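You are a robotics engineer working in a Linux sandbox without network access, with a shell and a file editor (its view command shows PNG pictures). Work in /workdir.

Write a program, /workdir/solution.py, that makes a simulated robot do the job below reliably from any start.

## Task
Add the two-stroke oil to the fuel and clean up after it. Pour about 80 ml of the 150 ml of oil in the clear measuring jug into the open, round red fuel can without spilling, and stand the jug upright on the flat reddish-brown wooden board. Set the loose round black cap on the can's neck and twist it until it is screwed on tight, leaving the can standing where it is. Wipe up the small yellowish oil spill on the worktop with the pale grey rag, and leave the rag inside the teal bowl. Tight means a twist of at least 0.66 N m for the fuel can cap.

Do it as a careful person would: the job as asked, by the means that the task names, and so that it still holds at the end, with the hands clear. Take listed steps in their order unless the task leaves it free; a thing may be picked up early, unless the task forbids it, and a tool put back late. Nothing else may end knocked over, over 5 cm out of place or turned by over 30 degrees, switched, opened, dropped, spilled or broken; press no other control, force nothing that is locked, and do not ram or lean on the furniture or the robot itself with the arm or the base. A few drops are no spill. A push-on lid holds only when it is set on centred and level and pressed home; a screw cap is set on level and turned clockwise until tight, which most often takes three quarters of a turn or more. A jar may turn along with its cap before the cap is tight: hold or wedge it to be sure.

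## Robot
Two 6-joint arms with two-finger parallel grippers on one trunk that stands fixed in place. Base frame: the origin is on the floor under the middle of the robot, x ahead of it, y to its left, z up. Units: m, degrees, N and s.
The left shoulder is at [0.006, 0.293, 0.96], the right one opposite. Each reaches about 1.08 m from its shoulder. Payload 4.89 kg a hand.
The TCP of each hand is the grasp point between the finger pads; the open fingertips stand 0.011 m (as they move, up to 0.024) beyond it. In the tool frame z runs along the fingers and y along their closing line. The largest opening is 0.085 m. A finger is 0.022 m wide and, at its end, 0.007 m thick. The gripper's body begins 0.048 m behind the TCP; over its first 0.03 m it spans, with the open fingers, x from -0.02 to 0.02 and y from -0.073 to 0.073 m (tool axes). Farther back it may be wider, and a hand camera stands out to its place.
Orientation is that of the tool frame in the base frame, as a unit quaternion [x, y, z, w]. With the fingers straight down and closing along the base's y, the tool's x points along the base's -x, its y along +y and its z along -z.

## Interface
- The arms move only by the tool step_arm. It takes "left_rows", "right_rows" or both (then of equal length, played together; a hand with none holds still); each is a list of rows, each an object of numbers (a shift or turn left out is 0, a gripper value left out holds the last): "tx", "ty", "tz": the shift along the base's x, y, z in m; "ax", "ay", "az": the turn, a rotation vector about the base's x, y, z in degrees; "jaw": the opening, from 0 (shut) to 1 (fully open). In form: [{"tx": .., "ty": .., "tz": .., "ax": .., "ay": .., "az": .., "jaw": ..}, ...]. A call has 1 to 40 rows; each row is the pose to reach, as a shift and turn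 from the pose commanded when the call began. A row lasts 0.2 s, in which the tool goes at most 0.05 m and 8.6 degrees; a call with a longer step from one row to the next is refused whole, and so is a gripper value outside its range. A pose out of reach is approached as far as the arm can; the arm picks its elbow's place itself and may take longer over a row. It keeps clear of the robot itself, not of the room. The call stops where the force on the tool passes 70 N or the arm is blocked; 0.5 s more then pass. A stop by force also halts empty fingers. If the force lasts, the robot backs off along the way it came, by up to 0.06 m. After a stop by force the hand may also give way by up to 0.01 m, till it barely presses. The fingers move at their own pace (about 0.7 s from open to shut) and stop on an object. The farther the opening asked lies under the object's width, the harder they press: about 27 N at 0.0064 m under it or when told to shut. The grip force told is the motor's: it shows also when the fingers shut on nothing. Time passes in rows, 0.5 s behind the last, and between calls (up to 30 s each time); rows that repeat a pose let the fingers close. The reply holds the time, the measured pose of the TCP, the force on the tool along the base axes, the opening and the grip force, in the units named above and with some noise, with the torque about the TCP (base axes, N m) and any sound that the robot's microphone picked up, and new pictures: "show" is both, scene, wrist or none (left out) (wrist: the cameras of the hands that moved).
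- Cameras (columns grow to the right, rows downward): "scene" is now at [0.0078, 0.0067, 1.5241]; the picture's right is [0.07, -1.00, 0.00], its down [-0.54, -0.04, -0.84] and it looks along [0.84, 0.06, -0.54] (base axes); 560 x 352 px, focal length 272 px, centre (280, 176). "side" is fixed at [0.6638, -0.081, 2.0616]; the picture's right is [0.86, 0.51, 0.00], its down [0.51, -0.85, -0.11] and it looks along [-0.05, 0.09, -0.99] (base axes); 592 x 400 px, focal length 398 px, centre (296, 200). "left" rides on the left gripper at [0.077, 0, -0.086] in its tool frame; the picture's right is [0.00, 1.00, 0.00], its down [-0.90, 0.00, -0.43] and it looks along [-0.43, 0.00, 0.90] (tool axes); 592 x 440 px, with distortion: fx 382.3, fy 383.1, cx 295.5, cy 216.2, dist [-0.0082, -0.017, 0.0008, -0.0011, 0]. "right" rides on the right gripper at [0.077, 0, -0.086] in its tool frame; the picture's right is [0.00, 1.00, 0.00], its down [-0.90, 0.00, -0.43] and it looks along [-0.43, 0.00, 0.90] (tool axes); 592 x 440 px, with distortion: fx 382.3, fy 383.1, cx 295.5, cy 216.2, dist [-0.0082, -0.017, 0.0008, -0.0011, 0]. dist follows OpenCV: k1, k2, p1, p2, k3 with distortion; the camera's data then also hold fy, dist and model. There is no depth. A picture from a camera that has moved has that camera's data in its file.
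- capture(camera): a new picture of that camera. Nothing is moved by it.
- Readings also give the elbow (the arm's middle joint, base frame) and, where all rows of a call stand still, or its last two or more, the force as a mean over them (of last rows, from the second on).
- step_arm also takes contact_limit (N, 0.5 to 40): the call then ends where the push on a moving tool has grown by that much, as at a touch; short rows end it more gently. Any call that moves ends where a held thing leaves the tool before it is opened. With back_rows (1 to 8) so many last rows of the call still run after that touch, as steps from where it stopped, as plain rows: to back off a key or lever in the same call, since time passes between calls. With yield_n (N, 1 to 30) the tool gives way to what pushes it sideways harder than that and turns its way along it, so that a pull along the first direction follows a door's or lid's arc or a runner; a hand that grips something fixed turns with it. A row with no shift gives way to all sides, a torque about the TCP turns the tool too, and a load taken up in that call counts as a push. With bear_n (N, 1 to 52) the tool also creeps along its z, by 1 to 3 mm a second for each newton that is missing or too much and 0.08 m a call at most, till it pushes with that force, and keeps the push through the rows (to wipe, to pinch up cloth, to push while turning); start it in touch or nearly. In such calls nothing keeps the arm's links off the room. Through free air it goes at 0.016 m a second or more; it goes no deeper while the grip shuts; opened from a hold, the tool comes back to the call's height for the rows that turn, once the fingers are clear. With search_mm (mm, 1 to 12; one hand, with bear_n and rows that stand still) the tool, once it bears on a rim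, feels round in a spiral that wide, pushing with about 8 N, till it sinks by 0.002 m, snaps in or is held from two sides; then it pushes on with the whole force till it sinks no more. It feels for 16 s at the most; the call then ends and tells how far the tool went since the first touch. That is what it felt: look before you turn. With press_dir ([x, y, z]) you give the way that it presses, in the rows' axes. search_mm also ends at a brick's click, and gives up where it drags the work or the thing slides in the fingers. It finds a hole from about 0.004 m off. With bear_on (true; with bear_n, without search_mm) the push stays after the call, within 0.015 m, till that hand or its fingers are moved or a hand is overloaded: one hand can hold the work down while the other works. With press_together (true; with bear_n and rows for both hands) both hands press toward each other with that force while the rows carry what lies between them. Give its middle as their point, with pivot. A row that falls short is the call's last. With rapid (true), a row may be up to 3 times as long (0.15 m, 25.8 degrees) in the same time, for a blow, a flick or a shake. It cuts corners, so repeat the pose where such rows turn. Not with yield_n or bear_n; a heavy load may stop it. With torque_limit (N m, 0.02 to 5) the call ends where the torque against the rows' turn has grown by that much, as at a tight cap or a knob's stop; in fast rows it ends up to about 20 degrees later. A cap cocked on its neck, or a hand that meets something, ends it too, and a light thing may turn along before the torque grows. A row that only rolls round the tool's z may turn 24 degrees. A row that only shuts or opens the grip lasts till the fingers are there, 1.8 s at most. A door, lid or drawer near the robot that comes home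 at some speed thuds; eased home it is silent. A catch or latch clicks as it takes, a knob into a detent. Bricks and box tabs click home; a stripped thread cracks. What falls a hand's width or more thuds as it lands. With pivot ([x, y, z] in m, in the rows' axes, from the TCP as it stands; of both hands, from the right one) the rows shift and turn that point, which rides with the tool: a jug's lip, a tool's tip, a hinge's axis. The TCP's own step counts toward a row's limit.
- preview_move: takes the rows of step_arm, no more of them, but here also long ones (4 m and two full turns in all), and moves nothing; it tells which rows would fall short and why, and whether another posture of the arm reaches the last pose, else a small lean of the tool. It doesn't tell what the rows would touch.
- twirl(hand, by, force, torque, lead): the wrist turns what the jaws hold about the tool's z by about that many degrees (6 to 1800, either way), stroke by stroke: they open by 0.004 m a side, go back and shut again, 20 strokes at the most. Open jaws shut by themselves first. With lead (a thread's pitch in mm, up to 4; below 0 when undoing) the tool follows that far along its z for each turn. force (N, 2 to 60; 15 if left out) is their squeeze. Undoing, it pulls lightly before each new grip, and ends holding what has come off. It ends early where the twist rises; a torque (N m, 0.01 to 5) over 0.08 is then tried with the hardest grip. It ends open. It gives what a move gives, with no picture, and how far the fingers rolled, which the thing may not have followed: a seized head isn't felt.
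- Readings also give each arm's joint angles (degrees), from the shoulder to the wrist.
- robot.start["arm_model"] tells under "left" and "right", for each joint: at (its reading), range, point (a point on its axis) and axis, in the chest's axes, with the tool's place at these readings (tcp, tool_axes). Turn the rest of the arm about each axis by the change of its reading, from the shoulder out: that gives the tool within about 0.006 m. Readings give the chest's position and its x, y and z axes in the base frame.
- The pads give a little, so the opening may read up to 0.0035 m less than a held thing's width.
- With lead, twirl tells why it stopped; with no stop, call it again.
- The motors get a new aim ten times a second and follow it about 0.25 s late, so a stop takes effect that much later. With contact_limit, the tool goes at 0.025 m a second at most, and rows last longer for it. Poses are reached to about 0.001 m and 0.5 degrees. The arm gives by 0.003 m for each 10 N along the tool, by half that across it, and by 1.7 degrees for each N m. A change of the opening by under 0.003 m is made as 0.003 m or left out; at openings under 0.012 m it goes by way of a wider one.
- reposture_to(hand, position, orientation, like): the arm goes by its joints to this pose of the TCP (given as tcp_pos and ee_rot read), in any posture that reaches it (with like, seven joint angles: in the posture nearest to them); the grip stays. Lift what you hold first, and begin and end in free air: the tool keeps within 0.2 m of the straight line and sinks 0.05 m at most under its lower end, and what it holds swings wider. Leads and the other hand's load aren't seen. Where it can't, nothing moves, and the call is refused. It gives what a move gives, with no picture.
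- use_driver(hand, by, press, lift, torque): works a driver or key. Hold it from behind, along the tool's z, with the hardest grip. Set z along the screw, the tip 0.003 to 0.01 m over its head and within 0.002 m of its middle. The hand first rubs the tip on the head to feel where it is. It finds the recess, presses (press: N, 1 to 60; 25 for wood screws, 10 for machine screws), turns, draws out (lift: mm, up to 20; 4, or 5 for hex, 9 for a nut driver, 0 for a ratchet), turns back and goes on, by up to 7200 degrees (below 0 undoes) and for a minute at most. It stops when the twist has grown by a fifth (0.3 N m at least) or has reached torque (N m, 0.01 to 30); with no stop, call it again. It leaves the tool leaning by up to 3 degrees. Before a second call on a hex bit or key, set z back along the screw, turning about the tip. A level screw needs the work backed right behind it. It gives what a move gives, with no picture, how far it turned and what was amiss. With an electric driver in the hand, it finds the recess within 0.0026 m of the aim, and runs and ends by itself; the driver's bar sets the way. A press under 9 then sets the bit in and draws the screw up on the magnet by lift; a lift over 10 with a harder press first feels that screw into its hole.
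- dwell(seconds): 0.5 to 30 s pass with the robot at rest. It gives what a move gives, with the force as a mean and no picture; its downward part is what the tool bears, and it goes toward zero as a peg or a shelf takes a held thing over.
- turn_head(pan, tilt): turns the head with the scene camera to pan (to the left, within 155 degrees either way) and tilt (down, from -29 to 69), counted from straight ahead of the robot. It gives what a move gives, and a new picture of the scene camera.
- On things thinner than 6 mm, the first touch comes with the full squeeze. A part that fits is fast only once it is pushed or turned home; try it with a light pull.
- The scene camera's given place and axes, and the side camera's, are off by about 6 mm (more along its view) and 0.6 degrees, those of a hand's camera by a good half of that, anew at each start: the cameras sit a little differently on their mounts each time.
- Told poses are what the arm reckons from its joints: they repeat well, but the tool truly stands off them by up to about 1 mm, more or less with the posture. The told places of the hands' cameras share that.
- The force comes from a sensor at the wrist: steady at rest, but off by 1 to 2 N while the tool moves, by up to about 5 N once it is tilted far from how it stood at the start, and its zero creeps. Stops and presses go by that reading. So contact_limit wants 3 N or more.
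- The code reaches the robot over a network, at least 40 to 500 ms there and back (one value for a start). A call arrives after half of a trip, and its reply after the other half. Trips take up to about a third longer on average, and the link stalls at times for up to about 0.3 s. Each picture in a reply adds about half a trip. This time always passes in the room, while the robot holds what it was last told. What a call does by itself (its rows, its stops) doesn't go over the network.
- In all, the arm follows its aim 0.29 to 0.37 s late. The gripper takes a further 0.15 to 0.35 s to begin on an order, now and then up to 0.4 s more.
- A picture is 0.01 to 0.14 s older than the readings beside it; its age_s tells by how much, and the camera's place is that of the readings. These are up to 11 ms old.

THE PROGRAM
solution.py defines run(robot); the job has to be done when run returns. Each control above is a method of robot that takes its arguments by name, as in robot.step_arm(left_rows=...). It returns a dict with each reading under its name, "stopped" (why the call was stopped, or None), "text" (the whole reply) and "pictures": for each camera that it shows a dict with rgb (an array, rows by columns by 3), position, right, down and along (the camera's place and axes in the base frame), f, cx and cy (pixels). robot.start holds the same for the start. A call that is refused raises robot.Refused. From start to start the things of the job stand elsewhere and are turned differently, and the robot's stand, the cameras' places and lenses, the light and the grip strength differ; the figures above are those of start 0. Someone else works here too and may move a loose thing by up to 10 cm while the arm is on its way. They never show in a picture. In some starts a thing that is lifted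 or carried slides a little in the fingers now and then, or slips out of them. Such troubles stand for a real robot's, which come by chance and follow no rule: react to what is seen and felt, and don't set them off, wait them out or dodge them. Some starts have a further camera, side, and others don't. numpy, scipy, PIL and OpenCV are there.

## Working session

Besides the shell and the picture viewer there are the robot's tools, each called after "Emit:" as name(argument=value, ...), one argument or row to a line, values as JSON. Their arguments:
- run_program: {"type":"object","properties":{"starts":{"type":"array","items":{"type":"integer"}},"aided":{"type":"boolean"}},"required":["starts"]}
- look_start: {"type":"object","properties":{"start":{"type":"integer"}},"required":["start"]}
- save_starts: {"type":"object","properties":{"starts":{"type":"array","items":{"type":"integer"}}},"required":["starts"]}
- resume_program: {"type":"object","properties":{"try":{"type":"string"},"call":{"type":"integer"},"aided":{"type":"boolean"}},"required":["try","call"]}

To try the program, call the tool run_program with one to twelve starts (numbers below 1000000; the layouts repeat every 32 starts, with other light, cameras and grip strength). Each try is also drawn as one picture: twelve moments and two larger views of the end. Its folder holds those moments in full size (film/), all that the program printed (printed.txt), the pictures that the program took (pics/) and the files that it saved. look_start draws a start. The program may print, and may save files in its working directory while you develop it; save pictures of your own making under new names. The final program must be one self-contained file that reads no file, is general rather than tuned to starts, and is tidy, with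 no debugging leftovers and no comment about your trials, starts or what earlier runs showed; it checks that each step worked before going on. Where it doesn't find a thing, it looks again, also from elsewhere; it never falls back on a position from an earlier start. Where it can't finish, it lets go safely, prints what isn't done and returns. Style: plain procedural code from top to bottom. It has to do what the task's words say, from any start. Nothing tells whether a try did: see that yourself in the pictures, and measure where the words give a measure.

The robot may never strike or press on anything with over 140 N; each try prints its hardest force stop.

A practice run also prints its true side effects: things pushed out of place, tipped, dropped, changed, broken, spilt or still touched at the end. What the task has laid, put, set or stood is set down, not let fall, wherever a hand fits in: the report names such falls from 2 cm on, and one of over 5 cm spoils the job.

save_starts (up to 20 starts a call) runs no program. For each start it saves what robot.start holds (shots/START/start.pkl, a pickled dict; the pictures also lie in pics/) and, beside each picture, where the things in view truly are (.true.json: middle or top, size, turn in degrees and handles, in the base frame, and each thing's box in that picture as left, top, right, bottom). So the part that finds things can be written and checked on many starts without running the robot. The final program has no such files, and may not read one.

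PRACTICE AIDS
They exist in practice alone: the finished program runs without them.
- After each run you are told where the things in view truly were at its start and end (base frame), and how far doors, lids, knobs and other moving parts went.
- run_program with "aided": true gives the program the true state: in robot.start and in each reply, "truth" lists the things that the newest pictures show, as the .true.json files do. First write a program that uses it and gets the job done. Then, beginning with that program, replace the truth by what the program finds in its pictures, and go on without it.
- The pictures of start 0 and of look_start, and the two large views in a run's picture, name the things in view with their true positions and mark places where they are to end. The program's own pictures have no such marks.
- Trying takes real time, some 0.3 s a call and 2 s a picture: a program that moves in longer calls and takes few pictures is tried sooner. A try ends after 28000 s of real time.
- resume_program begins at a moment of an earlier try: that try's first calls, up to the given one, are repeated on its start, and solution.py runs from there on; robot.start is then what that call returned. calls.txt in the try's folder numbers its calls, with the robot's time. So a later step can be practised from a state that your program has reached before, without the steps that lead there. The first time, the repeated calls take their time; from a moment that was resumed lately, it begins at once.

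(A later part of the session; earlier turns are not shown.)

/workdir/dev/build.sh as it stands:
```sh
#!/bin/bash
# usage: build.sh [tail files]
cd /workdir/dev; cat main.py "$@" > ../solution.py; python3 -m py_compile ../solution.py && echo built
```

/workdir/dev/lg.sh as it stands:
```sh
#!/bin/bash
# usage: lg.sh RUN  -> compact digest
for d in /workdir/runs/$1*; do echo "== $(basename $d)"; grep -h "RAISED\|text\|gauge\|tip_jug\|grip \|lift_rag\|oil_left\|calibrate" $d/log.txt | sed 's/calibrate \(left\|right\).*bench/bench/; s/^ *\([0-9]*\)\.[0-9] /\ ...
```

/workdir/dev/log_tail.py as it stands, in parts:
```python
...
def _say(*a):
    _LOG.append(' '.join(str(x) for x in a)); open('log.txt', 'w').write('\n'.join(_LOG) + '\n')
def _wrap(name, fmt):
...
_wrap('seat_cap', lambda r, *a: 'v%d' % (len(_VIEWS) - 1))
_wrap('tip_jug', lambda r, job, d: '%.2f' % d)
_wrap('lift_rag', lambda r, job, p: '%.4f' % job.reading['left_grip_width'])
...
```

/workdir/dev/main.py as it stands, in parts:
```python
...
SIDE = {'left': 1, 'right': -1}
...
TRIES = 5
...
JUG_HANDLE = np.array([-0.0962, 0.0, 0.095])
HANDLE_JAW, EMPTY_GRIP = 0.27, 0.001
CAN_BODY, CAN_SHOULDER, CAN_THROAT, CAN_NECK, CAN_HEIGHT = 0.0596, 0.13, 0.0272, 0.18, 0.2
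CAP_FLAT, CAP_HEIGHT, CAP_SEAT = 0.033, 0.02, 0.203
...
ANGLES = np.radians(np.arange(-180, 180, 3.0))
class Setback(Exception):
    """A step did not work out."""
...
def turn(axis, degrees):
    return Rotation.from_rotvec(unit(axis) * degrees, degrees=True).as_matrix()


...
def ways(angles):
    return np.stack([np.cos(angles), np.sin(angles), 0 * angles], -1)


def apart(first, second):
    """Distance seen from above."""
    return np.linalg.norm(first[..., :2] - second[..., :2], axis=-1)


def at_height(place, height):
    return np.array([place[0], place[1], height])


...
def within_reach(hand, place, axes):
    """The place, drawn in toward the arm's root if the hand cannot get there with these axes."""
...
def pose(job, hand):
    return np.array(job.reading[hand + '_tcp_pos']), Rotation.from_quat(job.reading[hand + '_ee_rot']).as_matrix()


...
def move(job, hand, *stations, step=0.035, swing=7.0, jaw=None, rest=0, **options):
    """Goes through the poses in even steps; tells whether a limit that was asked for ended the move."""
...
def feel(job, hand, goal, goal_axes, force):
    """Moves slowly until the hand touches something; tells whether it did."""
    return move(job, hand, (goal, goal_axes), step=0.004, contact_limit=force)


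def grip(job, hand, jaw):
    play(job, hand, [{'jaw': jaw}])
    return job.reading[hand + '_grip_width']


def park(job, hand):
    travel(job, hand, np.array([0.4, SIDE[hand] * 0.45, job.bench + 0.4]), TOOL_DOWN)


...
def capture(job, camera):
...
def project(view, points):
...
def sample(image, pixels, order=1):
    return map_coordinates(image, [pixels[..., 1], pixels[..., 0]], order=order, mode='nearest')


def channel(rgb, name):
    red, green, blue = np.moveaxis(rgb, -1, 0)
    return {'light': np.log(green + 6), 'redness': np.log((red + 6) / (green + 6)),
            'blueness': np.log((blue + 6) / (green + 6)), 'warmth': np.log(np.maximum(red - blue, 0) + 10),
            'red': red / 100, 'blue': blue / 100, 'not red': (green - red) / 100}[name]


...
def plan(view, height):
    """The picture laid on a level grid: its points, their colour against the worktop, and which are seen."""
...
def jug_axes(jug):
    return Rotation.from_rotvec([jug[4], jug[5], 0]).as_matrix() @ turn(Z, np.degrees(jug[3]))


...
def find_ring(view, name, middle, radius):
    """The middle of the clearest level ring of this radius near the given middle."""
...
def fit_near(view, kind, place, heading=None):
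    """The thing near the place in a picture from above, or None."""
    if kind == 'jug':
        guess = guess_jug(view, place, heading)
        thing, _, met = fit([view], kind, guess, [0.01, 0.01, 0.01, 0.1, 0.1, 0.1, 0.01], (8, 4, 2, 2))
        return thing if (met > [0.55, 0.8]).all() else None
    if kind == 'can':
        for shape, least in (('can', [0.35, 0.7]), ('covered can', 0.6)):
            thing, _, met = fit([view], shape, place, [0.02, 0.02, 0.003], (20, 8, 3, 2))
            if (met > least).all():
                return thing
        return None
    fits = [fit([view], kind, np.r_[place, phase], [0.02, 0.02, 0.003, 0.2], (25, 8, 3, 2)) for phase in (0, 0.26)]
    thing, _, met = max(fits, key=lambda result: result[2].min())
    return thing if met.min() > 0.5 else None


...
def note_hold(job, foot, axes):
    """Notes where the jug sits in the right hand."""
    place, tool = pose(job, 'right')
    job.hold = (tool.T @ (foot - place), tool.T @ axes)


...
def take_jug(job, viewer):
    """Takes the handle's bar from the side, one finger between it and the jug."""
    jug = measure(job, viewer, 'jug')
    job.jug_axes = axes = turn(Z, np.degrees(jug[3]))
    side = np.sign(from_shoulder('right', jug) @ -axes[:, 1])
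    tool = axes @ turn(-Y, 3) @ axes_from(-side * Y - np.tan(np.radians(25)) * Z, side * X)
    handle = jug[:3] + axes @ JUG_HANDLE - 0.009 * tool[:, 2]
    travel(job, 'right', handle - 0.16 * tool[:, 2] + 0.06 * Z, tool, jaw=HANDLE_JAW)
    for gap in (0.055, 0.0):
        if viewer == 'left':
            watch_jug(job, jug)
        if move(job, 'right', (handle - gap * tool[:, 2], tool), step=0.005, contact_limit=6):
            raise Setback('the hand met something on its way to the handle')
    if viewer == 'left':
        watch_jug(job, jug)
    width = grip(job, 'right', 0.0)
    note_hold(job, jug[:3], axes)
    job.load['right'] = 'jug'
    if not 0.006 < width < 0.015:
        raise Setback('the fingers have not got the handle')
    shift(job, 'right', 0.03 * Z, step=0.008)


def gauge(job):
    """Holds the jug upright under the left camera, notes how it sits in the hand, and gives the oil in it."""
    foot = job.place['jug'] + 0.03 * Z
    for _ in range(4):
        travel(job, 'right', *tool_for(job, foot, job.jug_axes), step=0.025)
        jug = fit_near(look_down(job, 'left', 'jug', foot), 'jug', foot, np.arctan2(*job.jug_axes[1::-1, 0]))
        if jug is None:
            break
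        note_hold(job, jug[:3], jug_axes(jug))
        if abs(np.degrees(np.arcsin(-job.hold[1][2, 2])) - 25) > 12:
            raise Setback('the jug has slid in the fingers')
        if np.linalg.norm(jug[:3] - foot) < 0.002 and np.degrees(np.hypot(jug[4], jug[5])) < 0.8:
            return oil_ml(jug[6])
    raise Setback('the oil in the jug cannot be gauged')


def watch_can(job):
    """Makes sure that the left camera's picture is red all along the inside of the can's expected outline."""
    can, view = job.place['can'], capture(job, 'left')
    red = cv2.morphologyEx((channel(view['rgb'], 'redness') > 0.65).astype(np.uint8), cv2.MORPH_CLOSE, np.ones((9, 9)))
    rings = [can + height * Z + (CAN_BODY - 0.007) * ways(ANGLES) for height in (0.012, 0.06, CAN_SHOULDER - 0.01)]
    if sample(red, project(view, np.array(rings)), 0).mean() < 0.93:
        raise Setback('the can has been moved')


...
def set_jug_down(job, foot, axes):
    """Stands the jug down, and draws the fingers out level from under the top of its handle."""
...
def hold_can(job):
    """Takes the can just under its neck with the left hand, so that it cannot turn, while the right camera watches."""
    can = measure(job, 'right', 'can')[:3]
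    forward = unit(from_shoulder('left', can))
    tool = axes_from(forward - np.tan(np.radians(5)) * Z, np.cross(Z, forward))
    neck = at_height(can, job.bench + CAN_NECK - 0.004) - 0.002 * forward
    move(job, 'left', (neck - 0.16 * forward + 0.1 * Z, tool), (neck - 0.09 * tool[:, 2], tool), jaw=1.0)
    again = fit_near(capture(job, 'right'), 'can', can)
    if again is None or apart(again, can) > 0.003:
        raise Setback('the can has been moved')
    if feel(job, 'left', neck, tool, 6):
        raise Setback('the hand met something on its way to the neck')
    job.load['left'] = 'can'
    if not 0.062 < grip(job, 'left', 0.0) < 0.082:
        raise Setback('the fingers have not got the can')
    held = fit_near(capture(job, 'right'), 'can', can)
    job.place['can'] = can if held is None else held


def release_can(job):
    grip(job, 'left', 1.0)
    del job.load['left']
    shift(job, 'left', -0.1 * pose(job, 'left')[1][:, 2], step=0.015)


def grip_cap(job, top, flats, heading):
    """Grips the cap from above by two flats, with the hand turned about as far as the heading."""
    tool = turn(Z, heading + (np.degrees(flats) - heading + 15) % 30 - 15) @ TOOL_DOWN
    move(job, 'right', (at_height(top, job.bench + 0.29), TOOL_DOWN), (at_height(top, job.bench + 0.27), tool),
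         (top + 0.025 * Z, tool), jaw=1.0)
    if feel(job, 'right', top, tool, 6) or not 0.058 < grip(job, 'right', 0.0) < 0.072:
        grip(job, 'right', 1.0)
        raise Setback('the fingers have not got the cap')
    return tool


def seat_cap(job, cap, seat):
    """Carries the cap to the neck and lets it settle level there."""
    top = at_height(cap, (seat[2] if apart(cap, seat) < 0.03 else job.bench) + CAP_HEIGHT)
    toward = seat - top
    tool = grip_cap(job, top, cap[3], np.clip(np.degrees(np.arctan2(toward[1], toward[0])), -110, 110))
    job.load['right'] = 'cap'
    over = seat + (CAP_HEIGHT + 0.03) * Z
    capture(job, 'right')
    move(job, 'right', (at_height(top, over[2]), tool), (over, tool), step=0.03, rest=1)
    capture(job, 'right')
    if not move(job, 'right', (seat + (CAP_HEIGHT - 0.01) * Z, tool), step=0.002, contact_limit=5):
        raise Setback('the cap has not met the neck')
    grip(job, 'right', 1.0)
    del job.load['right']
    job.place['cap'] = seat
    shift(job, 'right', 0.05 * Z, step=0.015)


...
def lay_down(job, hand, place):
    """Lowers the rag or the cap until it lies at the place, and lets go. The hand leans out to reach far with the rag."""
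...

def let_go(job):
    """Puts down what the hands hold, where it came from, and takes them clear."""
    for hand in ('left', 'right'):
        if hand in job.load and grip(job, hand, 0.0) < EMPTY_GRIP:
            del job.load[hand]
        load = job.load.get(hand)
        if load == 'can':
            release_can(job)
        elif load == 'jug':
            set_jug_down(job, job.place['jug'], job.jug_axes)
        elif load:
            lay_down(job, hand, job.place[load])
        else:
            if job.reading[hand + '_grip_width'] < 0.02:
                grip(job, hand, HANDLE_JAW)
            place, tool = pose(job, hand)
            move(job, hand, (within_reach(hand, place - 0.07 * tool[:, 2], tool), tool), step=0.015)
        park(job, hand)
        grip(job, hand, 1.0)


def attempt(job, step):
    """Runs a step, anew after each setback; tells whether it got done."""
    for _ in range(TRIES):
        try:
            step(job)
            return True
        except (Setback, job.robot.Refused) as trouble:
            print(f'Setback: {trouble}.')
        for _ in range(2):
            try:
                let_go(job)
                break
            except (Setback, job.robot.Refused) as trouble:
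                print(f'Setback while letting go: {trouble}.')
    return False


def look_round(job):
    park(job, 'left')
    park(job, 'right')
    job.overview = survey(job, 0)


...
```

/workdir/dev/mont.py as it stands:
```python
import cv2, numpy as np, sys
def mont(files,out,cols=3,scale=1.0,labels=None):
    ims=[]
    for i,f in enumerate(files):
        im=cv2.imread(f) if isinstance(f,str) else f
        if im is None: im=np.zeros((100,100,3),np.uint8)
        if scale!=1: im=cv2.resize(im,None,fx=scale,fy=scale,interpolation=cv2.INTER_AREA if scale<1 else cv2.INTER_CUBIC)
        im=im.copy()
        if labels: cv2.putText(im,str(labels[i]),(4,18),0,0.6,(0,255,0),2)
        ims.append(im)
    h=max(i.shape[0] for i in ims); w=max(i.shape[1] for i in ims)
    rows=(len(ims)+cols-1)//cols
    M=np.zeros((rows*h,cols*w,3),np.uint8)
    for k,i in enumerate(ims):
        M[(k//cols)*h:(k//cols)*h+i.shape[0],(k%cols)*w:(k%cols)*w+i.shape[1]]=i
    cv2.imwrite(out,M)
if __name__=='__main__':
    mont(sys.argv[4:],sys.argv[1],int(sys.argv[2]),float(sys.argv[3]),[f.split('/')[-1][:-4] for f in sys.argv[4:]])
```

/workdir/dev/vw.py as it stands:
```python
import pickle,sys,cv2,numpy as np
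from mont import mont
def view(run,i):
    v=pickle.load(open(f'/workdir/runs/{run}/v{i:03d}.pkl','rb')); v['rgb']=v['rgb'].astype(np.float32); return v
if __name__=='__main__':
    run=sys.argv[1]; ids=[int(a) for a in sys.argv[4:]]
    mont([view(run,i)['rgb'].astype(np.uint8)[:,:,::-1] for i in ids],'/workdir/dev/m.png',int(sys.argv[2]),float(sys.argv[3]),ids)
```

```bash
cd /workdir/dev; python3 - <<'E'
s=open('main.py').read()
def rep(a,b):
    global s
    assert s.count(a)==1,(s.count(a),a)
    s=s.replace(a,b)
rep("""    if kind == 'can':
        for shape""","""    if kind == 'can':
        place = at_height(find_ring(view, 'not red', place + CAN_SHOULDER * Z, CAN_BODY), place[2])
        for shape""")
rep("""    capture(job, 'right')
    move(job, 'right', (at_height(top, over[2]), tool), (over, tool), step=0.03, rest=1)
    capture(job, 'right')
""","""    move(job, 'right', (at_height(top, over[2]), tool), (over, tool), step=0.03, rest=1)
""")
rep("HANDLE_JAW, EMPTY_GRIP = 0.27, 0.001\n","HANDLE_JAW, HANDLE_PITCH, EMPTY_GRIP = 0.27, 25.0, 0.001\n")
rep("""    job.jug_axes = axes = turn(Z, np.degrees(jug[3]))
""","""    job.jug_axes, axes = turn(Z, np.degrees(jug[3])), jug_axes(jug)
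""")
rep("np.tan(np.radians(25)) * Z","np.tan(np.radians(HANDLE_PITCH)) * Z")
rep("""[2, 2])) - 25) > 12:""","""[2, 2])) - HANDLE_PITCH) > 6:""")
rep('''def channel(rgb, name):''','''def share_covered(view, mask, foot, radius, heights):
    """How much of the level rings at these heights over the foot falls on the mask."""
    rings = np.array([foot + height * Z + radius * ways(ANGLES) for height in heights])
    return sample(mask.astype(np.uint8), project(view, rings), 0).mean()


def channel(rgb, name):''')
rep('''    can, view = job.place['can'], capture(job, 'left')
''','''    view = capture(job, 'left')
''')
rep('''    rings = [can + height * Z + (CAN_BODY - 0.007) * ways(ANGLES) for height in (0.012, 0.06, CAN_SHOULDER - 0.01)]
    if sample(red, project(view, np.array(rings)), 0).mean() < 0.93:
''','''    if share_covered(view, red, job.place['can'], CAN_BODY - 0.007, (0.012, 0.06, CAN_SHOULDER - 0.01)) < 0.93:
''')
rep('''def grip_cap(job, top, flats, heading):''','''def cap_in_hand(job, top):
    """Whether the right camera's picture is dark all along the inside of the cap's expected outline."""
    view = capture(job, 'right')
    light = channel(view['rgb'], 'light')
    return share_covered(view, light < np.percentile(light, 75) - 0.7, top, CAP_FLAT - 0.004, (0, 0.002 - CAP_HEIGHT)) > 0.85


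def grip_cap(job, top, flats, heading):''')
rep('''    if feel(job, 'right', top, tool, 6) or not 0.058 < grip(job, 'right', 0.0) < 0.072:
''','''    if feel(job, 'right', top, tool, 6) or not 0.06 < grip(job, 'right', 0.0) < 0.072 or not cap_in_hand(job, top):
''')
open('main.py','w').write(s)
t=open('log_tail.py').read()
t=t.replace("_wrap('tip_jug'","_wrap('share_covered', lambda r, *a: '%.2f v%d' % (r, len(_VIEWS) - 1))\n_wrap('tip_jug'")
open('log_tail.py','w').write(t)
E
cat > fault_tail.py <<'E'

# ======== dev: force each step's retry path once ========
def _once(name, when='after'):
    f = globals()[name]; done = []
    def g(*a, **k):
        r = f(*a, **k)
        if not done:
            done.append(1); _say('FORCED', name); raise Setback('forced after ' + name)
        return r
    globals()[name] = g
for _n in ('stand_jug', 'stow_rag', 'scrub', 'seat_cap', 'screw_stroke', 'watch_can'):
    _once(_n)
E
sed -i 's/lift_rag\\|/lift_rag\\|share_cov\\|/' lg.sh; ./build.sh log_tail.py fault_tail.py
```

```text
built
```

Emit:
run_program(
  starts=[20,21],
  aided=true,
)

```text
start 20: the program ran to its end; ended at 744 s after 361 calls; force stops 0; side effects: fuel can tipped; spilled 656 ml or g; fuel can was pushed out of place; something was spilt; picture: runs/024_start20/film.png
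truly, at the start (base frame, m): measuring jug middle [0.54, 0.055, 1.012], turned -90.0 degrees; fuel can middle [0.57, -0.15, 1.04], turned -90.0 degrees; cedar plaque middle [0.77, -0.21, 0.949], turned -90.0 degrees; shop rag middle [0.747, 0.353, 0.944], its own corners [[0.68, 0.423, 0.941], [0.679, 0.416, 0.942], [0.679, 0.412, 0.944], [0.688, 0.417, 0.946]], 29% lying open; water pan top [0.8, 0.09, 0.944], turned -90.0 degrees
truly, at the end (base frame, m): measuring jug middle [0.761, -0.222, 1.031], turned -75.0 degrees; fuel can middle [-0.422, -0.25, 0.07], turned -37.0 degrees; cedar plaque middle [0.77, -0.21, 0.949], turned -90.0 degrees; shop rag middle [0.747, 0.353, 0.944], its own corners [[0.68, 0.423, 0.941], [0.679, 0.416, 0.942], [0.679, 0.412, 0.944], [0.688, 0.417, 0.946]], 29% lying open; water pan top [0.8, 0.09, 0.944], turned -90.0 degrees
truly, parts that move: drill chuck wheel turns from 0 (shut) to 360 (open) degrees: -0 at the start, -0 to -0 on the way, -0 at the end; drill trigger slides from 0 (shut) to 8 (open) mm: -0 at the start, -0 to -0 on the way, -0 at the end
Setback: forced after watch_can.
Poured 78 ml of 150 ml.
Setback: forced after stand_jug.
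Setback: forced after seat_cap.
Setback: forced after screw_stroke.
Setback while letting go: the right hand was stopped on its way.
Setback: the can is not to be seen.
Setback: the can is not to be seen.
Setback: the can is not to be seen.
Setback: the can is not to be seen.
Not done: screwing the cap tight; wiping up the spill; leaving the rag in the bowl; taking the hands clear.

start 21: the program ran to its end; ended at 925 s after 337 calls; force stops 0; side effects: fuel can was pushed out of place; picture: runs/024_start21/film.png
truly, at the start (base frame, m): measuring jug middle [0.54, 0.055, 1.012], turned -90.0 degrees; fuel can middle [0.57, -0.15, 1.04], turned -90.0 degrees; cedar plaque middle [0.77, -0.21, 0.949], turned -90.0 degrees; shop rag middle [0.747, 0.353, 0.944], its own corners [[0.68, 0.423, 0.941], [0.679, 0.416, 0.942], [0.679, 0.412, 0.944], [0.688, 0.417, 0.946]], 29% lying open; water pan top [0.8, 0.09, 0.944], turned -90.0 degrees
truly, at the end (base frame, m): measuring jug middle [0.76, -0.223, 1.031], turned -75.0 degrees; fuel can middle [0.398, -0.45, 1.04], turned -40.0 degrees; cedar plaque middle [0.77, -0.21, 0.949], turned -90.0 degrees; shop rag middle [0.774, 0.107, 0.963], its own corners [[0.823, 0.192, 0.947], [0.728, 0.126, 0.945], [0.719, 0.157, 0.945], [0.718, 0.159, 0.946]], 24% lying open; water pan top [0.8, 0.09, 0.944], turned -90.0 degrees; fuel can cap middle [0.398, -0.45, 1.151], turned 151.0 degrees
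truly, parts that move: drill chuck wheel turns from 0 (shut) to 360 (open) degrees: -0 at the start, -0 to -0 on the way, -0 at the end; drill trigger slides from 0 (shut) to 8 (open) mm: -0 at the start, -0 to -0 on the way, -0 at the end; pack release latch turns from 0 (shut) to 25 (open) degrees: -0 at the start, -0 to -0 on the way, -0 at the end
Setback: forced after watch_can.
Setback: the jug has slid in the fingers.
Poured 80 ml of 150 ml.
Setback: forced after stand_jug.
Setback: forced after seat_cap.
Setback: forced after screw_stroke.
Tightened the cap to 0.95 N m.
Setback: forced after scrub.
Setback: forced after stow_rag.
All done.
```

```bash
cd /workdir/dev; python3 - <<'E'
s=open('main.py').read()
def rep(a,b):
    global s
    assert s.count(a)==1,(s.count(a),a)
    s=s.replace(a,b)
i=s.index('def let_go(job):'); j=s.index('def look_round')
s=s[:i]+'''def let_go(job):
    """Opens the hands that carry nothing, puts loads down where they came from, and takes the hands clear."""
    for hand in SIDE:
        if hand in job.load and grip(job, hand, 0.0) < EMPTY_GRIP:
            del job.load[hand]
        if hand not in job.load:
            grip(job, hand, HANDLE_JAW if job.reading[hand + '_grip_width'] < 0.03 else 1.0)
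    for hand in SIDE:
        load = job.load.get(hand)
        if load == 'can':
            release_can(job)
        elif load == 'jug':
            set_jug_down(job, job.place['jug'], job.jug_axes)
        elif load:
            lay_down(job, hand, job.place[load])
        else:
            place, tool = pose(job, hand)
            move(job, hand, (within_reach(hand, place - 0.07 * tool[:, 2], tool), tool), step=0.015)
        park(job, hand)
        grip(job, hand, 1.0)


def works(job, step):
    try:
        step(job)
    except (Setback, job.robot.Refused) as trouble:
        print(f'Setback: {trouble}.')
        return False
    return True


def attempt(job, step):
    """Runs a step, anew with free hands after each setback; tells whether it got done."""
    for _ in range(TRIES):
        if works(job, step):
            return True
        if not any(works(job, let_go) for _ in range(3)):
            break
    return False


'''+s[j:]
rep('''    width = grip(job, 'right', 0.0)
    note_hold(job, jug[:3], axes)
    job.load['right'] = 'jug'
    if not 0.006 < width < 0.015:
        raise Setback('the fingers have not got the handle')
''','''    if not 0.006 < grip(job, 'right', 0.0) < 0.015:
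        raise Setback('the fingers have not got the handle')
    note_hold(job, jug[:3], axes)
    job.load['right'] = 'jug'
''')
open('main.py','w').write(s)
E
./lg.sh 024_start21 | cut -c1-1500; cat > fault_tail.py <<'E'

# ======== dev: force each step's retry path once ========
def _once(name, nth=1):
    f = globals()[name]; done = []
    def g(*a, **k):
        r = f(*a, **k)
        done.append(1)
        if len(done) == nth:
            _say('FORCED', name); raise Setback('forced after ' + name)
        return r
    globals()[name] = g
for _n, _k in (('watch_jug', 3), ('watch_can', 2), ('cap_in_hand', 1), ('screw_stroke', 1), ('check_rag', 2), ('hold_can', 1)):
    _once(_n, _k)
E
./build.sh log_tail.py fault_tail.py
```

```text
== 024_start21
36 bench 0.9390;72 bench 0.9399;93 grip right 0.0099 F 44.0;99 gauge 149.6 ml, pitch 25.3;110 share_covered 0.99 v20;110 tip_jug RAISED Setback('forced after watch_can');110 pour_oil RAISED Setback('forced after watch_can');119 grip right 0.0096 F 43.2;181 grip right 0.0096 F 44.1;187 gauge 150.2 ml, pitch 24.9;199 share_covered 0.99 v27;207 share_covered 0.98 v28;227 tip_jug 77.14;237 gauge RAISED Setback('the jug has slid in the fingers');237 pour_oil RAISED Setback('the jug has slid in the fingers');247 grip right 0.0096 F 43.8;305 grip right 0.0099 F 43.7;315 gauge 69.9 ml, pitch 25.1;401 grip right 0.0099 F 43.7;459 grip left 0.0753 F 38.7;479 grip right 0.0657 F 43.9;479 share_covered 1.00 v48;492 put_cap_on RAISED Setback('forced after seat_cap');494 grip left 0.0732 F 38.0;531 grip left 0.0759 F 43.3;549 grip right 0.0657 F 42.9;549 share_covered 1.00 v54;587 tighten_cap RAISED Setback('forced after screw_stroke');588 grip left 0.0708 F 37.9;608   text heard: thud;646 grip left 0.0729 F 43.1;662 grip right 0.0657 F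 44.0;662 share_covered 1.00 v64;716 lift_rag 0.0063;739 lift_rag 0.0063;739 wipe_spill RAISED Setback('forced after scrub');740 grip left 0.0063 F 22.9;789 lift_rag 0.0075;812 lift_rag 0.0075;816 oil_left None v69;897 lift_rag 0.0075;
0.04@80.3 0.07@40.2 0.06@0.3 -0.10@-38.9 0.40@-39.2 0.45@-40.7 0.51@-41.9 0.58@-43.5 0.61@-44.9 0.71@-46.2 0.78@-47.6 0.81@-48.9 0.86@-50.3 0.95@-51.8 0.07@120.7 0.64@120.7 0.96@119.5 
built
```

Emit:
run_program(
  starts=[20,21],
  aided=true,
)

```text
start 20: the program ran to its end; ended at 697 s after 296 calls; force stops 0; side effects: none; picture: runs/025_start20/film.png
truly, at the start (base frame, m): measuring jug middle [0.54, 0.055, 1.012], turned -90.0 degrees; fuel can middle [0.57, -0.15, 1.04], turned -90.0 degrees; cedar plaque middle [0.77, -0.21, 0.949], turned -90.0 degrees; shop rag middle [0.747, 0.353, 0.944], its own corners [[0.68, 0.423, 0.941], [0.679, 0.416, 0.942], [0.679, 0.412, 0.944], [0.688, 0.417, 0.946]], 29% lying open; water pan top [0.8, 0.09, 0.944], turned -90.0 degrees
truly, at the end (base frame, m): measuring jug middle [0.761, -0.218, 1.031], turned -75.0 degrees; fuel can middle [0.578, -0.157, 1.04], turned -90.0 degrees; cedar plaque middle [0.77, -0.21, 0.949], turned -90.0 degrees; shop rag middle [0.803, 0.089, 0.963], its own corners [[0.883, 0.046, 0.951], [0.769, 0.095, 0.945], [0.73, 0.114, 0.945], [0.757, 0.121, 0.945]], 18% lying open; water pan top [0.8, 0.09, 0.944], turned -90.0 degrees; fuel can cap middle [0.578, -0.157, 1.151], turned 100.0 degrees
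truly, parts that move: drill chuck wheel turns from 0 (shut) to 360 (open) degrees: -0 at the start, -0 to -0 on the way, -0 at the end; drill trigger slides from 0 (shut) to 8 (open) mm: -0 at the start, -0 to -0 on the way, -0 at the end; pack release latch turns from 0 (shut) to 25 (open) degrees: -0 at the start, -0 to -0 on the way, -0 at the end
Setback: forced after watch_jug.
Setback: forced after watch_can.
Poured 77 ml of 151 ml.
Setback: forced after hold_can.
Setback: forced after cap_in_hand.
Setback: forced after screw_stroke.
Tightened the cap to 1.00 N m.
Setback: forced after check_rag.
All done.

start 21: the program ran to its end; ended at 809 s after 291 calls; force stops 0; side effects: none; picture: runs/025_start21/film.png
truly, at the start (base frame, m): measuring jug middle [0.54, 0.055, 1.012], turned -90.0 degrees; fuel can middle [0.57, -0.15, 1.04], turned -90.0 degrees; cedar plaque middle [0.77, -0.21, 0.949], turned -90.0 degrees; shop rag middle [0.747, 0.353, 0.944], its own corners [[0.68, 0.423, 0.941], [0.679, 0.416, 0.942], [0.679, 0.412, 0.944], [0.688, 0.417, 0.946]], 29% lying open; water pan top [0.8, 0.09, 0.944], turned -90.0 degrees
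truly, at the end (base frame, m): measuring jug middle [0.761, -0.221, 1.031], turned -74.0 degrees; fuel can middle [0.572, -0.154, 1.04], turned -93.0 degrees; cedar plaque middle [0.77, -0.21, 0.949], turned -90.0 degrees; shop rag middle [0.818, 0.088, 0.962], its own corners [[0.823, 0.155, 0.945], [0.802, 0.09, 0.945], [0.728, 0.124, 0.945], [0.73, 0.137, 0.945]], 26% lying open; water pan top [0.8, 0.09, 0.944], turned -90.0 degrees; fuel can cap middle [0.572, -0.154, 1.151], turned 100.0 degrees
truly, parts that move: drill chuck wheel turns from 0 (shut) to 360 (open) degrees: -0 at the start, -0 to -0 on the way, -0 at the end; drill trigger slides from 0 (shut) to 8 (open) mm: -0 at the start, -0 to -0 on the way, -0 at the end; pack release latch turns from 0 (shut) to 25 (open) degrees: -0 at the start, -0 to -0 on the way, -0 at the end
Setback: forced after watch_jug.
Setback: forced after watch_can.
Poured 78 ml of 150 ml.
Setback: forced after hold_can.
Setback: forced after cap_in_hand.
Setback: forced after screw_stroke.
Tightened the cap to 0.94 N m.
Setback: forced after check_rag.
All done.
```

```bash
cd /workdir/dev; cat > t17.py <<'E'
from main import *
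from vw import view
import re,glob,sys
rows=[[],[],[]]
for d in sorted(glob.glob('/workdir/runs/%s*'%sys.argv[1])):
    L=open(d+'/log.txt').read(); run=d.split('/')[-1]
    m=re.search(r'sight left spill v(\d+) .*array\(\[([^\]]*)\]',L)
    t=np.array([float(x) for x in m.group(2).split(',')])
    j=int(re.findall(r'oil_left \w+ v(\d+)',L)[-1])
    for k,i in enumerate((int(m.group(1)),j)):
        v=view(run,i); pts,col,seen=plan(v,v['bench'])
        a,b=np.unravel_index(apart(pts,t).argmin(),seen.shape)
        c=col[a-40:a+40,b-40:b+40,1]
        rows[k].append(cv2.cvtColor(cv2.resize(np.clip(160+c*400,0,255).astype(np.uint8),(160,160)),cv2.COLOR_GRAY2BGR))
        if k:
            px=project(v,pts[a-40:a+40,b-40:b+40]).astype(np.float32)
            rows[2].append(cv2.resize(cv2.remap(v['rgb'],px[...,0],px[...,1],1),(160,160)).astype(np.uint8)[:,:,::-1])
cv2.imwrite('m.png',np.vstack([np.hstack(r) for r in rows]))
E
python3 t17.py 022
```

```text
(no output)
```

View /workdir/dev/m.png

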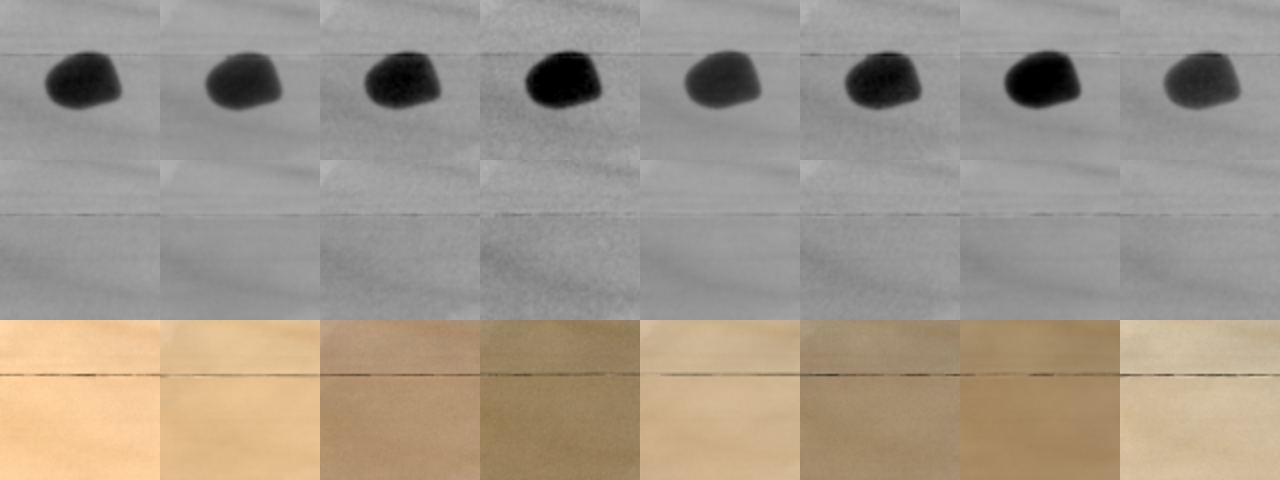

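```bash
cd /workdir/dev; ./build.sh log_tail.py
```

```text
built
```

Emit:
run_program(
  starts=[23,24,25,26,27,28,29,30,31,4133,58210,731907],
)

```text
start 23: the program ran to its end; ended at 429 s after 151 calls; force stops 0; side effects: none; picture: runs/026_start23/film.png
truly, at the start (base frame, m): measuring jug middle [0.54, 0.055, 1.012], turned -90.0 degrees; fuel can middle [0.57, -0.15, 1.04], turned -90.0 degrees; cedar plaque middle [0.77, -0.21, 0.949], turned -90.0 degrees; shop rag middle [0.747, 0.353, 0.944], its own corners [[0.68, 0.423, 0.941], [0.679, 0.416, 0.942], [0.679, 0.412, 0.944], [0.688, 0.417, 0.946]], 29% lying open; water pan top [0.8, 0.09, 0.944], turned -90.0 degrees
truly, at the end (base frame, m): measuring jug middle [0.767, -0.22, 1.031], turned -75.0 degrees; fuel can middle [0.571, -0.152, 1.04], turned -93.0 degrees; cedar plaque middle [0.77, -0.21, 0.949], turned -90.0 degrees; shop rag middle [0.814, 0.085, 0.963], its own corners [[0.889, 0.104, 0.945], [0.771, 0.098, 0.945], [0.752, 0.132, 0.945], [0.752, 0.144, 0.945]], 22% lying open; water pan top [0.8, 0.09, 0.944], turned -90.0 degrees; fuel can cap middle [0.571, -0.152, 1.151], turned 98.0 degrees
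truly, parts that move: drill chuck wheel turns from 0 (shut) to 360 (open) degrees: -0 at the start, -0 to -0 on the way, -0 at the end; drill trigger slides from 0 (shut) to 8 (open) mm: -0 at the start, -0 to -0 on the way, -0 at the end; pack release latch turns from 0 (shut) to 25 (open) degrees: -0 at the start, -0 to -0 on the way, -0 at the end
Poured 81 ml of 146 ml.
Tightened the cap to 1.00 N m.
All done.

start 24: the program ran to its end; ended at 496 s after 187 calls; force stops 0; side effects: none; picture: runs/026_start24/film.png
truly, at the start (base frame, m): measuring jug middle [0.54, 0.105, 1.012], turned -90.0 degrees; fuel can middle [0.57, -0.1, 1.04], turned -90.0 degrees; cedar plaque middle [0.77, -0.16, 0.949], turned -90.0 degrees; shop rag middle [0.747, 0.403, 0.944], its own corners [[0.68, 0.473, 0.941], [0.679, 0.466, 0.942], [0.679, 0.462, 0.944], [0.688, 0.467, 0.946]], 29% lying open; water pan top [0.8, 0.14, 0.944], turned -90.0 degrees
truly, at the end (base frame, m): measuring jug middle [0.769, -0.173, 1.031], turned -75.0 degrees; fuel can middle [0.571, -0.101, 1.04], turned -89.0 degrees; cedar plaque middle [0.77, -0.16, 0.949], turned -90.0 degrees; shop rag middle [0.811, 0.137, 0.961], its own corners [[0.88, 0.158, 0.945], [0.775, 0.134, 0.947], [0.761, 0.209, 0.945], [0.753, 0.21, 0.945]], 23% lying open; water pan top [0.8, 0.14, 0.944], turned -90.0 degrees; fuel can cap middle [0.571, -0.101, 1.151], turned 99.0 degrees
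truly, parts that move: drill chuck wheel turns from 0 (shut) to 360 (open) degrees: -0 at the start, -0 to -0 on the way, -0 at the end; drill trigger slides from 0 (shut) to 8 (open) mm: -0 at the start, -0 to -0 on the way, -0 at the end; pack release latch turns from 0 (shut) to 25 (open) degrees: -0 at the start, -0 to -0 on the way, -0 at the end
Setback: the jug has slid in the fingers.
Poured 81 ml of 148 ml.
Tightened the cap to 1.00 N m.
All done.

start 25: the program ran to its end; ended at 424 s after 155 calls; force stops 0; side effects: none; picture: runs/026_start25/film.png
truly, at the start (base frame, m): measuring jug middle [0.54, 0.105, 1.012], turned -90.0 degrees; fuel can middle [0.57, -0.1, 1.04], turned -90.0 degrees; cedar plaque middle [0.77, -0.16, 0.949], turned -90.0 degrees; shop rag middle [0.747, 0.403, 0.944], its own corners [[0.68, 0.473, 0.941], [0.679, 0.466, 0.942], [0.679, 0.462, 0.944], [0.688, 0.467, 0.946]], 29% lying open; water pan top [0.8, 0.14, 0.944], turned -90.0 degrees
truly, at the end (base frame, m): measuring jug middle [0.759, -0.172, 1.031], turned -73.0 degrees; fuel can middle [0.571, -0.1, 1.04], turned -90.0 degrees; cedar plaque middle [0.77, -0.16, 0.949], turned -90.0 degrees; shop rag middle [0.816, 0.13, 0.963], its own corners [[0.905, 0.157, 0.945], [0.782, 0.144, 0.945], [0.752, 0.169, 0.945], [0.76, 0.199, 0.945]], 23% lying open; water pan top [0.8, 0.14, 0.944], turned -90.0 degrees; fuel can cap middle [0.571, -0.1, 1.151], turned 100.0 degrees
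truly, parts that move: drill chuck wheel turns from 0 (shut) to 360 (open) degrees: -0 at the start, -0 to -0 on the way, -0 at the end; drill direction switch turns from 0 (shut) to 50 (open) degrees: -0 at the start, -0 to -0 on the way, -0 at the end; drill trigger slides from 0 (shut) to 8 (open) mm: -0 at the start, -0 to -0 on the way, -0 at the end; pack release latch turns from 0 (shut) to 25 (open) degrees: -0 at the start, -0 to -0 on the way, -0 at the end
Poured 76 ml of 149 ml.
Tightened the cap to 0.92 N m.
All done.

start 26: the program ran to its end; ended at 391 s after 152 calls; force stops 0; side effects: none; picture: runs/026_start26/film.png
truly, at the start (base frame, m): measuring jug middle [0.54, 0.105, 1.012], turned -90.0 degrees; fuel can middle [0.57, -0.1, 1.04], turned -90.0 degrees; cedar plaque middle [0.77, -0.16, 0.949], turned -90.0 degrees; shop rag middle [0.747, 0.403, 0.944], its own corners [[0.68, 0.473, 0.941], [0.679, 0.466, 0.942], [0.679, 0.462, 0.944], [0.688, 0.467, 0.946]], 29% lying open; water pan top [0.8, 0.14, 0.944], turned -90.0 degrees
truly, at the end (base frame, m): measuring jug middle [0.768, -0.172, 1.031], turned -74.0 degrees; fuel can middle [0.574, -0.1, 1.04], turned -89.0 degrees; cedar plaque middle [0.77, -0.16, 0.949], turned -90.0 degrees; shop rag middle [0.811, 0.148, 0.962], its own corners [[0.888, 0.199, 0.945], [0.776, 0.183, 0.945], [0.757, 0.194, 0.945], [0.757, 0.201, 0.945]], 23% lying open; water pan top [0.8, 0.14, 0.944], turned -90.0 degrees; fuel can cap middle [0.574, -0.1, 1.151], turned 101.0 degrees
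truly, parts that move: drill chuck wheel turns from 0 (shut) to 360 (open) degrees: -0 at the start, -0 to -0 on the way, -0 at the end; drill trigger slides from 0 (shut) to 8 (open) mm: -0 at the start, -0 to -0 on the way, -0 at the end; pack release latch turns from 0 (shut) to 25 (open) degrees: -0 at the start, -0 to -0 on the way, -0 at the end
Poured 79 ml of 149 ml.
Tightened the cap to 0.91 N m.
All done.

start 27: the program ran to its end; ended at 434 s after 183 calls; force stops 0; side effects: none; picture: runs/026_start27/film.png
truly, at the start (base frame, m): measuring jug middle [0.54, 0.055, 1.012], turned -90.0 degrees; fuel can middle [0.57, -0.15, 1.04], turned -90.0 degrees; cedar plaque middle [0.77, -0.21, 0.949], turned -90.0 degrees; shop rag middle [0.747, 0.353, 0.944], its own corners [[0.68, 0.423, 0.941], [0.679, 0.416, 0.942], [0.679, 0.412, 0.944], [0.688, 0.417, 0.946]], 29% lying open; water pan top [0.8, 0.09, 0.944], turned -90.0 degrees
truly, at the end (base frame, m): measuring jug middle [0.76, -0.221, 1.031], turned -75.0 degrees; fuel can middle [0.572, -0.151, 1.04], turned -90.0 degrees; cedar plaque middle [0.77, -0.21, 0.949], turned -90.0 degrees; shop rag middle [0.811, 0.083, 0.962], its own corners [[0.905, 0.104, 0.945], [0.788, 0.081, 0.947], [0.753, 0.151, 0.945], [0.757, 0.156, 0.946]], 23% lying open; water pan top [0.8, 0.09, 0.944], turned -90.0 degrees; fuel can cap middle [0.572, -0.151, 1.151], turned 101.0 degrees
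truly, parts that move: drill chuck wheel turns from 0 (shut) to 360 (open) degrees: -0 at the start, -0 to -0 on the way, -0 at the end; drill trigger slides from 0 (shut) to 8 (open) mm: -0 at the start, -0 to -0 on the way, -0 at the end; pack release latch turns from 0 (shut) to 25 (open) degrees: -0 at the start, -0 to -0 on the way, -0 at the end
Setback: the jug has slid in the fingers.
Poured 80 ml of 152 ml.
Tightened the cap to 0.93 N m.
All done.

start 28: the program ran to its end; ended at 371 s after 150 calls; force stops 0; side effects: none; picture: runs/026_start28/film.png
truly, at the start (base frame, m): measuring jug middle [0.54, 0.055, 1.012], turned -90.0 degrees; fuel can middle [0.57, -0.15, 1.04], turned -90.0 degrees; cedar plaque middle [0.77, -0.21, 0.949], turned -90.0 degrees; shop rag middle [0.747, 0.353, 0.944], its own corners [[0.68, 0.423, 0.941], [0.679, 0.416, 0.942], [0.679, 0.412, 0.944], [0.688, 0.417, 0.946]], 29% lying open; water pan top [0.8, 0.09, 0.944], turned -90.0 degrees
truly, at the end (base frame, m): measuring jug middle [0.763, -0.223, 1.031], turned -75.0 degrees; fuel can middle [0.573, -0.151, 1.04], turned -90.0 degrees; cedar plaque middle [0.77, -0.21, 0.949], turned -90.0 degrees; shop rag middle [0.812, 0.084, 0.961], its own corners [[0.894, 0.095, 0.945], [0.767, 0.094, 0.945], [0.734, 0.136, 0.945], [0.748, 0.154, 0.947]], 24% lying open; water pan top [0.8, 0.09, 0.944], turned -90.0 degrees; fuel can cap middle [0.573, -0.151, 1.151], turned 101.0 degrees
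truly, parts that move: drill chuck wheel turns from 0 (shut) to 360 (open) degrees: -0 at the start, -0 to -0 on the way, -0 at the end; drill trigger slides from 0 (shut) to 8 (open) mm: -0 at the start, -0 to -0 on the way, -0 at the end; pack release latch turns from 0 (shut) to 25 (open) degrees: -0 at the start, -0 to -0 on the way, -0 at the end
Poured 77 ml of 151 ml.
Tightened the cap to 0.94 N m.
All done.

start 29: the program ran to its end; ended at 382 s after 158 calls; force stops 0; side effects: none; picture: runs/026_start29/film.png
truly, at the start (base frame, m): measuring jug middle [0.54, 0.055, 1.012], turned -90.0 degrees; fuel can middle [0.57, -0.15, 1.04], turned -90.0 degrees; cedar plaque middle [0.77, -0.21, 0.949], turned -90.0 degrees; shop rag middle [0.747, 0.353, 0.944], its own corners [[0.68, 0.423, 0.941], [0.679, 0.416, 0.942], [0.679, 0.412, 0.944], [0.688, 0.417, 0.946]], 29% lying open; water pan top [0.8, 0.09, 0.944], turned -90.0 degrees
truly, at the end (base frame, m): measuring jug middle [0.765, -0.221, 1.031], turned -75.0 degrees; fuel can middle [0.572, -0.151, 1.04], turned -90.0 degrees; cedar plaque middle [0.77, -0.21, 0.949], turned -90.0 degrees; shop rag middle [0.814, 0.084, 0.96], its own corners [[0.899, 0.094, 0.945], [0.778, 0.114, 0.945], [0.753, 0.152, 0.945], [0.76, 0.157, 0.946]], 23% lying open; water pan top [0.8, 0.09, 0.944], turned -90.0 degrees; fuel can cap middle [0.572, -0.151, 1.151], turned 101.0 degrees
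truly, parts that move: drill chuck wheel turns from 0 (shut) to 360 (open) degrees: -0 at the start, -0 to -0 on the way, -0 at the end; drill trigger slides from 0 (shut) to 8 (open) mm: -0 at the start, -0 to -0 on the way, -0 at the end; pack release latch turns from 0 (shut) to 25 (open) degrees: -0 at the start, -0 to -0 on the way, -0 at the end
Poured 80 ml of 149 ml.
Tightened the cap to 0.91 N m.
All done.

start 30: the program ran to its end; ended at 380 s after 150 calls; force stops 0; side effects: none; picture: runs/026_start30/film.png
truly, at the start (base frame, m): measuring jug middle [0.54, 0.005, 1.012], turned -90.0 degrees; fuel can middle [0.57, -0.2, 1.04], turned -90.0 degrees; cedar plaque middle [0.77, -0.26, 0.949], turned -90.0 degrees; shop rag middle [0.747, 0.303, 0.944], its own corners [[0.68, 0.373, 0.941], [0.679, 0.366, 0.942], [0.679, 0.362, 0.944], [0.688, 0.367, 0.946]], 29% lying open; water pan top [0.8, 0.04, 0.944], turned -90.0 degrees
truly, at the end (base frame, m): measuring jug middle [0.766, -0.271, 1.031], turned -75.0 degrees; fuel can middle [0.572, -0.201, 1.04], turned -90.0 degrees; cedar plaque middle [0.77, -0.26, 0.949], turned -90.0 degrees; shop rag middle [0.81, 0.036, 0.959], its own corners [[0.886, 0.077, 0.945], [0.756, 0.036, 0.946], [0.748, 0.101, 0.945], [0.75, 0.104, 0.946]], 27% lying open; water pan top [0.8, 0.04, 0.944], turned -90.0 degrees; fuel can cap middle [0.572, -0.201, 1.151], turned 100.0 degrees
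truly, parts that move: drill chuck wheel turns from 0 (shut) to 360 (open) degrees: -0 at the start, -0 to -0 on the way, -0 at the end; drill trigger slides from 0 (shut) to 8 (open) mm: -0 at the start, -0 to -0 on the way, -0 at the end; pack release latch turns from 0 (shut) to 25 (open) degrees: -0 at the start, -0 to -0 on the way, -0 at the end
Poured 79 ml of 150 ml.
Tightened the cap to 0.96 N m.
All done.

start 31: the program ran to its end; ended at 376 s after 157 calls; force stops 0; side effects: none; picture: runs/026_start31/film.png
truly, at the start (base frame, m): measuring jug middle [0.54, 0.055, 1.012], turned -90.0 degrees; fuel can middle [0.57, -0.15, 1.04], turned -90.0 degrees; cedar plaque middle [0.77, -0.21, 0.949], turned -90.0 degrees; shop rag middle [0.747, 0.353, 0.944], its own corners [[0.68, 0.423, 0.941], [0.679, 0.416, 0.942], [0.679, 0.412, 0.944], [0.688, 0.417, 0.946]], 29% lying open; water pan top [0.8, 0.09, 0.944], turned -90.0 degrees
truly, at the end (base frame, m): measuring jug middle [0.764, -0.22, 1.031], turned -75.0 degrees; fuel can middle [0.572, -0.15, 1.04], turned -92.0 degrees; cedar plaque middle [0.77, -0.21, 0.949], turned -90.0 degrees; shop rag middle [0.814, 0.082, 0.96], its own corners [[0.898, 0.095, 0.945], [0.778, 0.095, 0.945], [0.749, 0.124, 0.945], [0.75, 0.148, 0.945]], 23% lying open; water pan top [0.8, 0.09, 0.944], turned -90.0 degrees; fuel can cap middle [0.572, -0.15, 1.151], turned 99.0 degrees
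truly, parts that move: drill chuck wheel turns from 0 (shut) to 360 (open) degrees: -0 at the start, -0 to -0 on the way, -0 at the end; drill trigger slides from 0 (shut) to 8 (open) mm: -0 at the start, -0 to -0 on the way, -0 at the end; pack release latch turns from 0 (shut) to 25 (open) degrees: -0 at the start, -0 to -0 on the way, -0 at the end
Poured 79 ml of 151 ml.
Tightened the cap to 0.90 N m.
All done.

start 4133: the program ran to its end; ended at 407 s after 160 calls; force stops 0; side effects: none; picture: runs/026_start4133/film.png
truly, at the start (base frame, m): measuring jug middle [0.54, 0.055, 1.012], turned -90.0 degrees; fuel can middle [0.57, -0.15, 1.04], turned -90.0 degrees; cedar plaque middle [0.77, -0.21, 0.949], turned -90.0 degrees; shop rag middle [0.747, 0.353, 0.944], its own corners [[0.68, 0.423, 0.941], [0.679, 0.416, 0.942], [0.679, 0.412, 0.944], [0.688, 0.417, 0.946]], 29% lying open; water pan top [0.8, 0.09, 0.944], turned -90.0 degrees
truly, at the end (base frame, m): measuring jug middle [0.76, -0.222, 1.031], turned -73.0 degrees; fuel can middle [0.57, -0.15, 1.04], turned -93.0 degrees; cedar plaque middle [0.77, -0.21, 0.949], turned -90.0 degrees; shop rag middle [0.814, 0.081, 0.958], its own corners [[0.89, 0.132, 0.945], [0.776, 0.094, 0.945], [0.765, 0.152, 0.945], [0.762, 0.155, 0.946]], 26% lying open; water pan top [0.8, 0.09, 0.944], turned -90.0 degrees; fuel can cap middle [0.57, -0.15, 1.151], turned 100.0 degrees
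truly, parts that move: drill chuck wheel turns from 0 (shut) to 360 (open) degrees: -0 at the start, -0 to -0 on the way, -0 at the end; drill direction switch turns from 0 (shut) to 50 (open) degrees: -0 at the start, -0 to -0 on the way, -0 at the end; drill trigger slides from 0 (shut) to 8 (open) mm: -0 at the start, -0 to -0 on the way, -0 at the end; pack release latch turns from 0 (shut) to 25 (open) degrees: -0 at the start, -0 to -0 on the way, -0 at the end
Poured 76 ml of 150 ml.
Tightened the cap to 0.90 N m.
All done.

start 58210: the program ran to its end; ended at 356 s after 149 calls; force stops 0; side effects: none; picture: runs/026_start58210/film.png
truly, at the start (base frame, m): measuring jug middle [0.54, 0.005, 1.012], turned -90.0 degrees; fuel can middle [0.57, -0.2, 1.04], turned -90.0 degrees; cedar plaque middle [0.77, -0.26, 0.949], turned -90.0 degrees; shop rag middle [0.747, 0.303, 0.944], its own corners [[0.68, 0.373, 0.941], [0.679, 0.366, 0.942], [0.679, 0.362, 0.944], [0.688, 0.367, 0.946]], 29% lying open; water pan top [0.8, 0.04, 0.944], turned -90.0 degrees
truly, at the end (base frame, m): measuring jug middle [0.765, -0.271, 1.031], turned -74.0 degrees; fuel can middle [0.573, -0.204, 1.04], turned -93.0 degrees; cedar plaque middle [0.77, -0.26, 0.949], turned -90.0 degrees; shop rag middle [0.813, 0.042, 0.96], its own corners [[0.882, 0.042, 0.945], [0.773, 0.055, 0.947], [0.769, 0.108, 0.945], [0.754, 0.108, 0.945]], 22% lying open; water pan top [0.8, 0.04, 0.944], turned -90.0 degrees; fuel can cap middle [0.573, -0.204, 1.151], turned 102.0 degrees
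truly, parts that move: drill chuck wheel turns from 0 (shut) to 360 (open) degrees: -0 at the start, -0 to -0 on the way, -0 at the end; drill trigger slides from 0 (shut) to 8 (open) mm: -0 at the start, -0 to -0 on the way, -0 at the end; pack release latch turns from 0 (shut) to 25 (open) degrees: -0 at the start, -0 to -0 on the way, -0 at the end
Poured 80 ml of 150 ml.
Tightened the cap to 0.89 N m.
All done.

start 731907: the program ran to its end; ended at 405 s after 151 calls; force stops 0; side effects: none; picture: runs/026_start731907/film.png
truly, at the start (base frame, m): measuring jug middle [0.54, 0.155, 1.012], turned -90.0 degrees; fuel can middle [0.57, -0.05, 1.04], turned -90.0 degrees; cedar plaque middle [0.77, -0.11, 0.949], turned -90.0 degrees; shop rag middle [0.747, 0.453, 0.944], its own corners [[0.68, 0.523, 0.941], [0.679, 0.516, 0.942], [0.679, 0.512, 0.944], [0.688, 0.517, 0.946]], 29% lying open; water pan top [0.8, 0.19, 0.944], turned -90.0 degrees
truly, at the end (base frame, m): measuring jug middle [0.764, -0.122, 1.031], turned -75.0 degrees; fuel can middle [0.571, -0.051, 1.04], turned -86.0 degrees; cedar plaque middle [0.77, -0.11, 0.949], turned -90.0 degrees; shop rag middle [0.811, 0.185, 0.965], its own corners [[0.845, 0.228, 0.945], [0.79, 0.195, 0.945], [0.743, 0.237, 0.945], [0.771, 0.259, 0.945]], 22% lying open; water pan top [0.8, 0.19, 0.944], turned -90.0 degrees
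truly, parts that move: drill chuck wheel turns from 0 (shut) to 360 (open) degrees: -0 at the start, -0 to -0 on the way, -0 at the end; drill trigger slides from 0 (shut) to 8 (open) mm: -0 at the start, -0 to -0 on the way, -0 at the end; pack release latch turns from 0 (shut) to 25 (open) degrees: -0 at the start, -0 to -0 on the way, -0 at the end
Poured 78 ml of 148 ml.
Tightened the cap to 0.90 N m.
All done.
```

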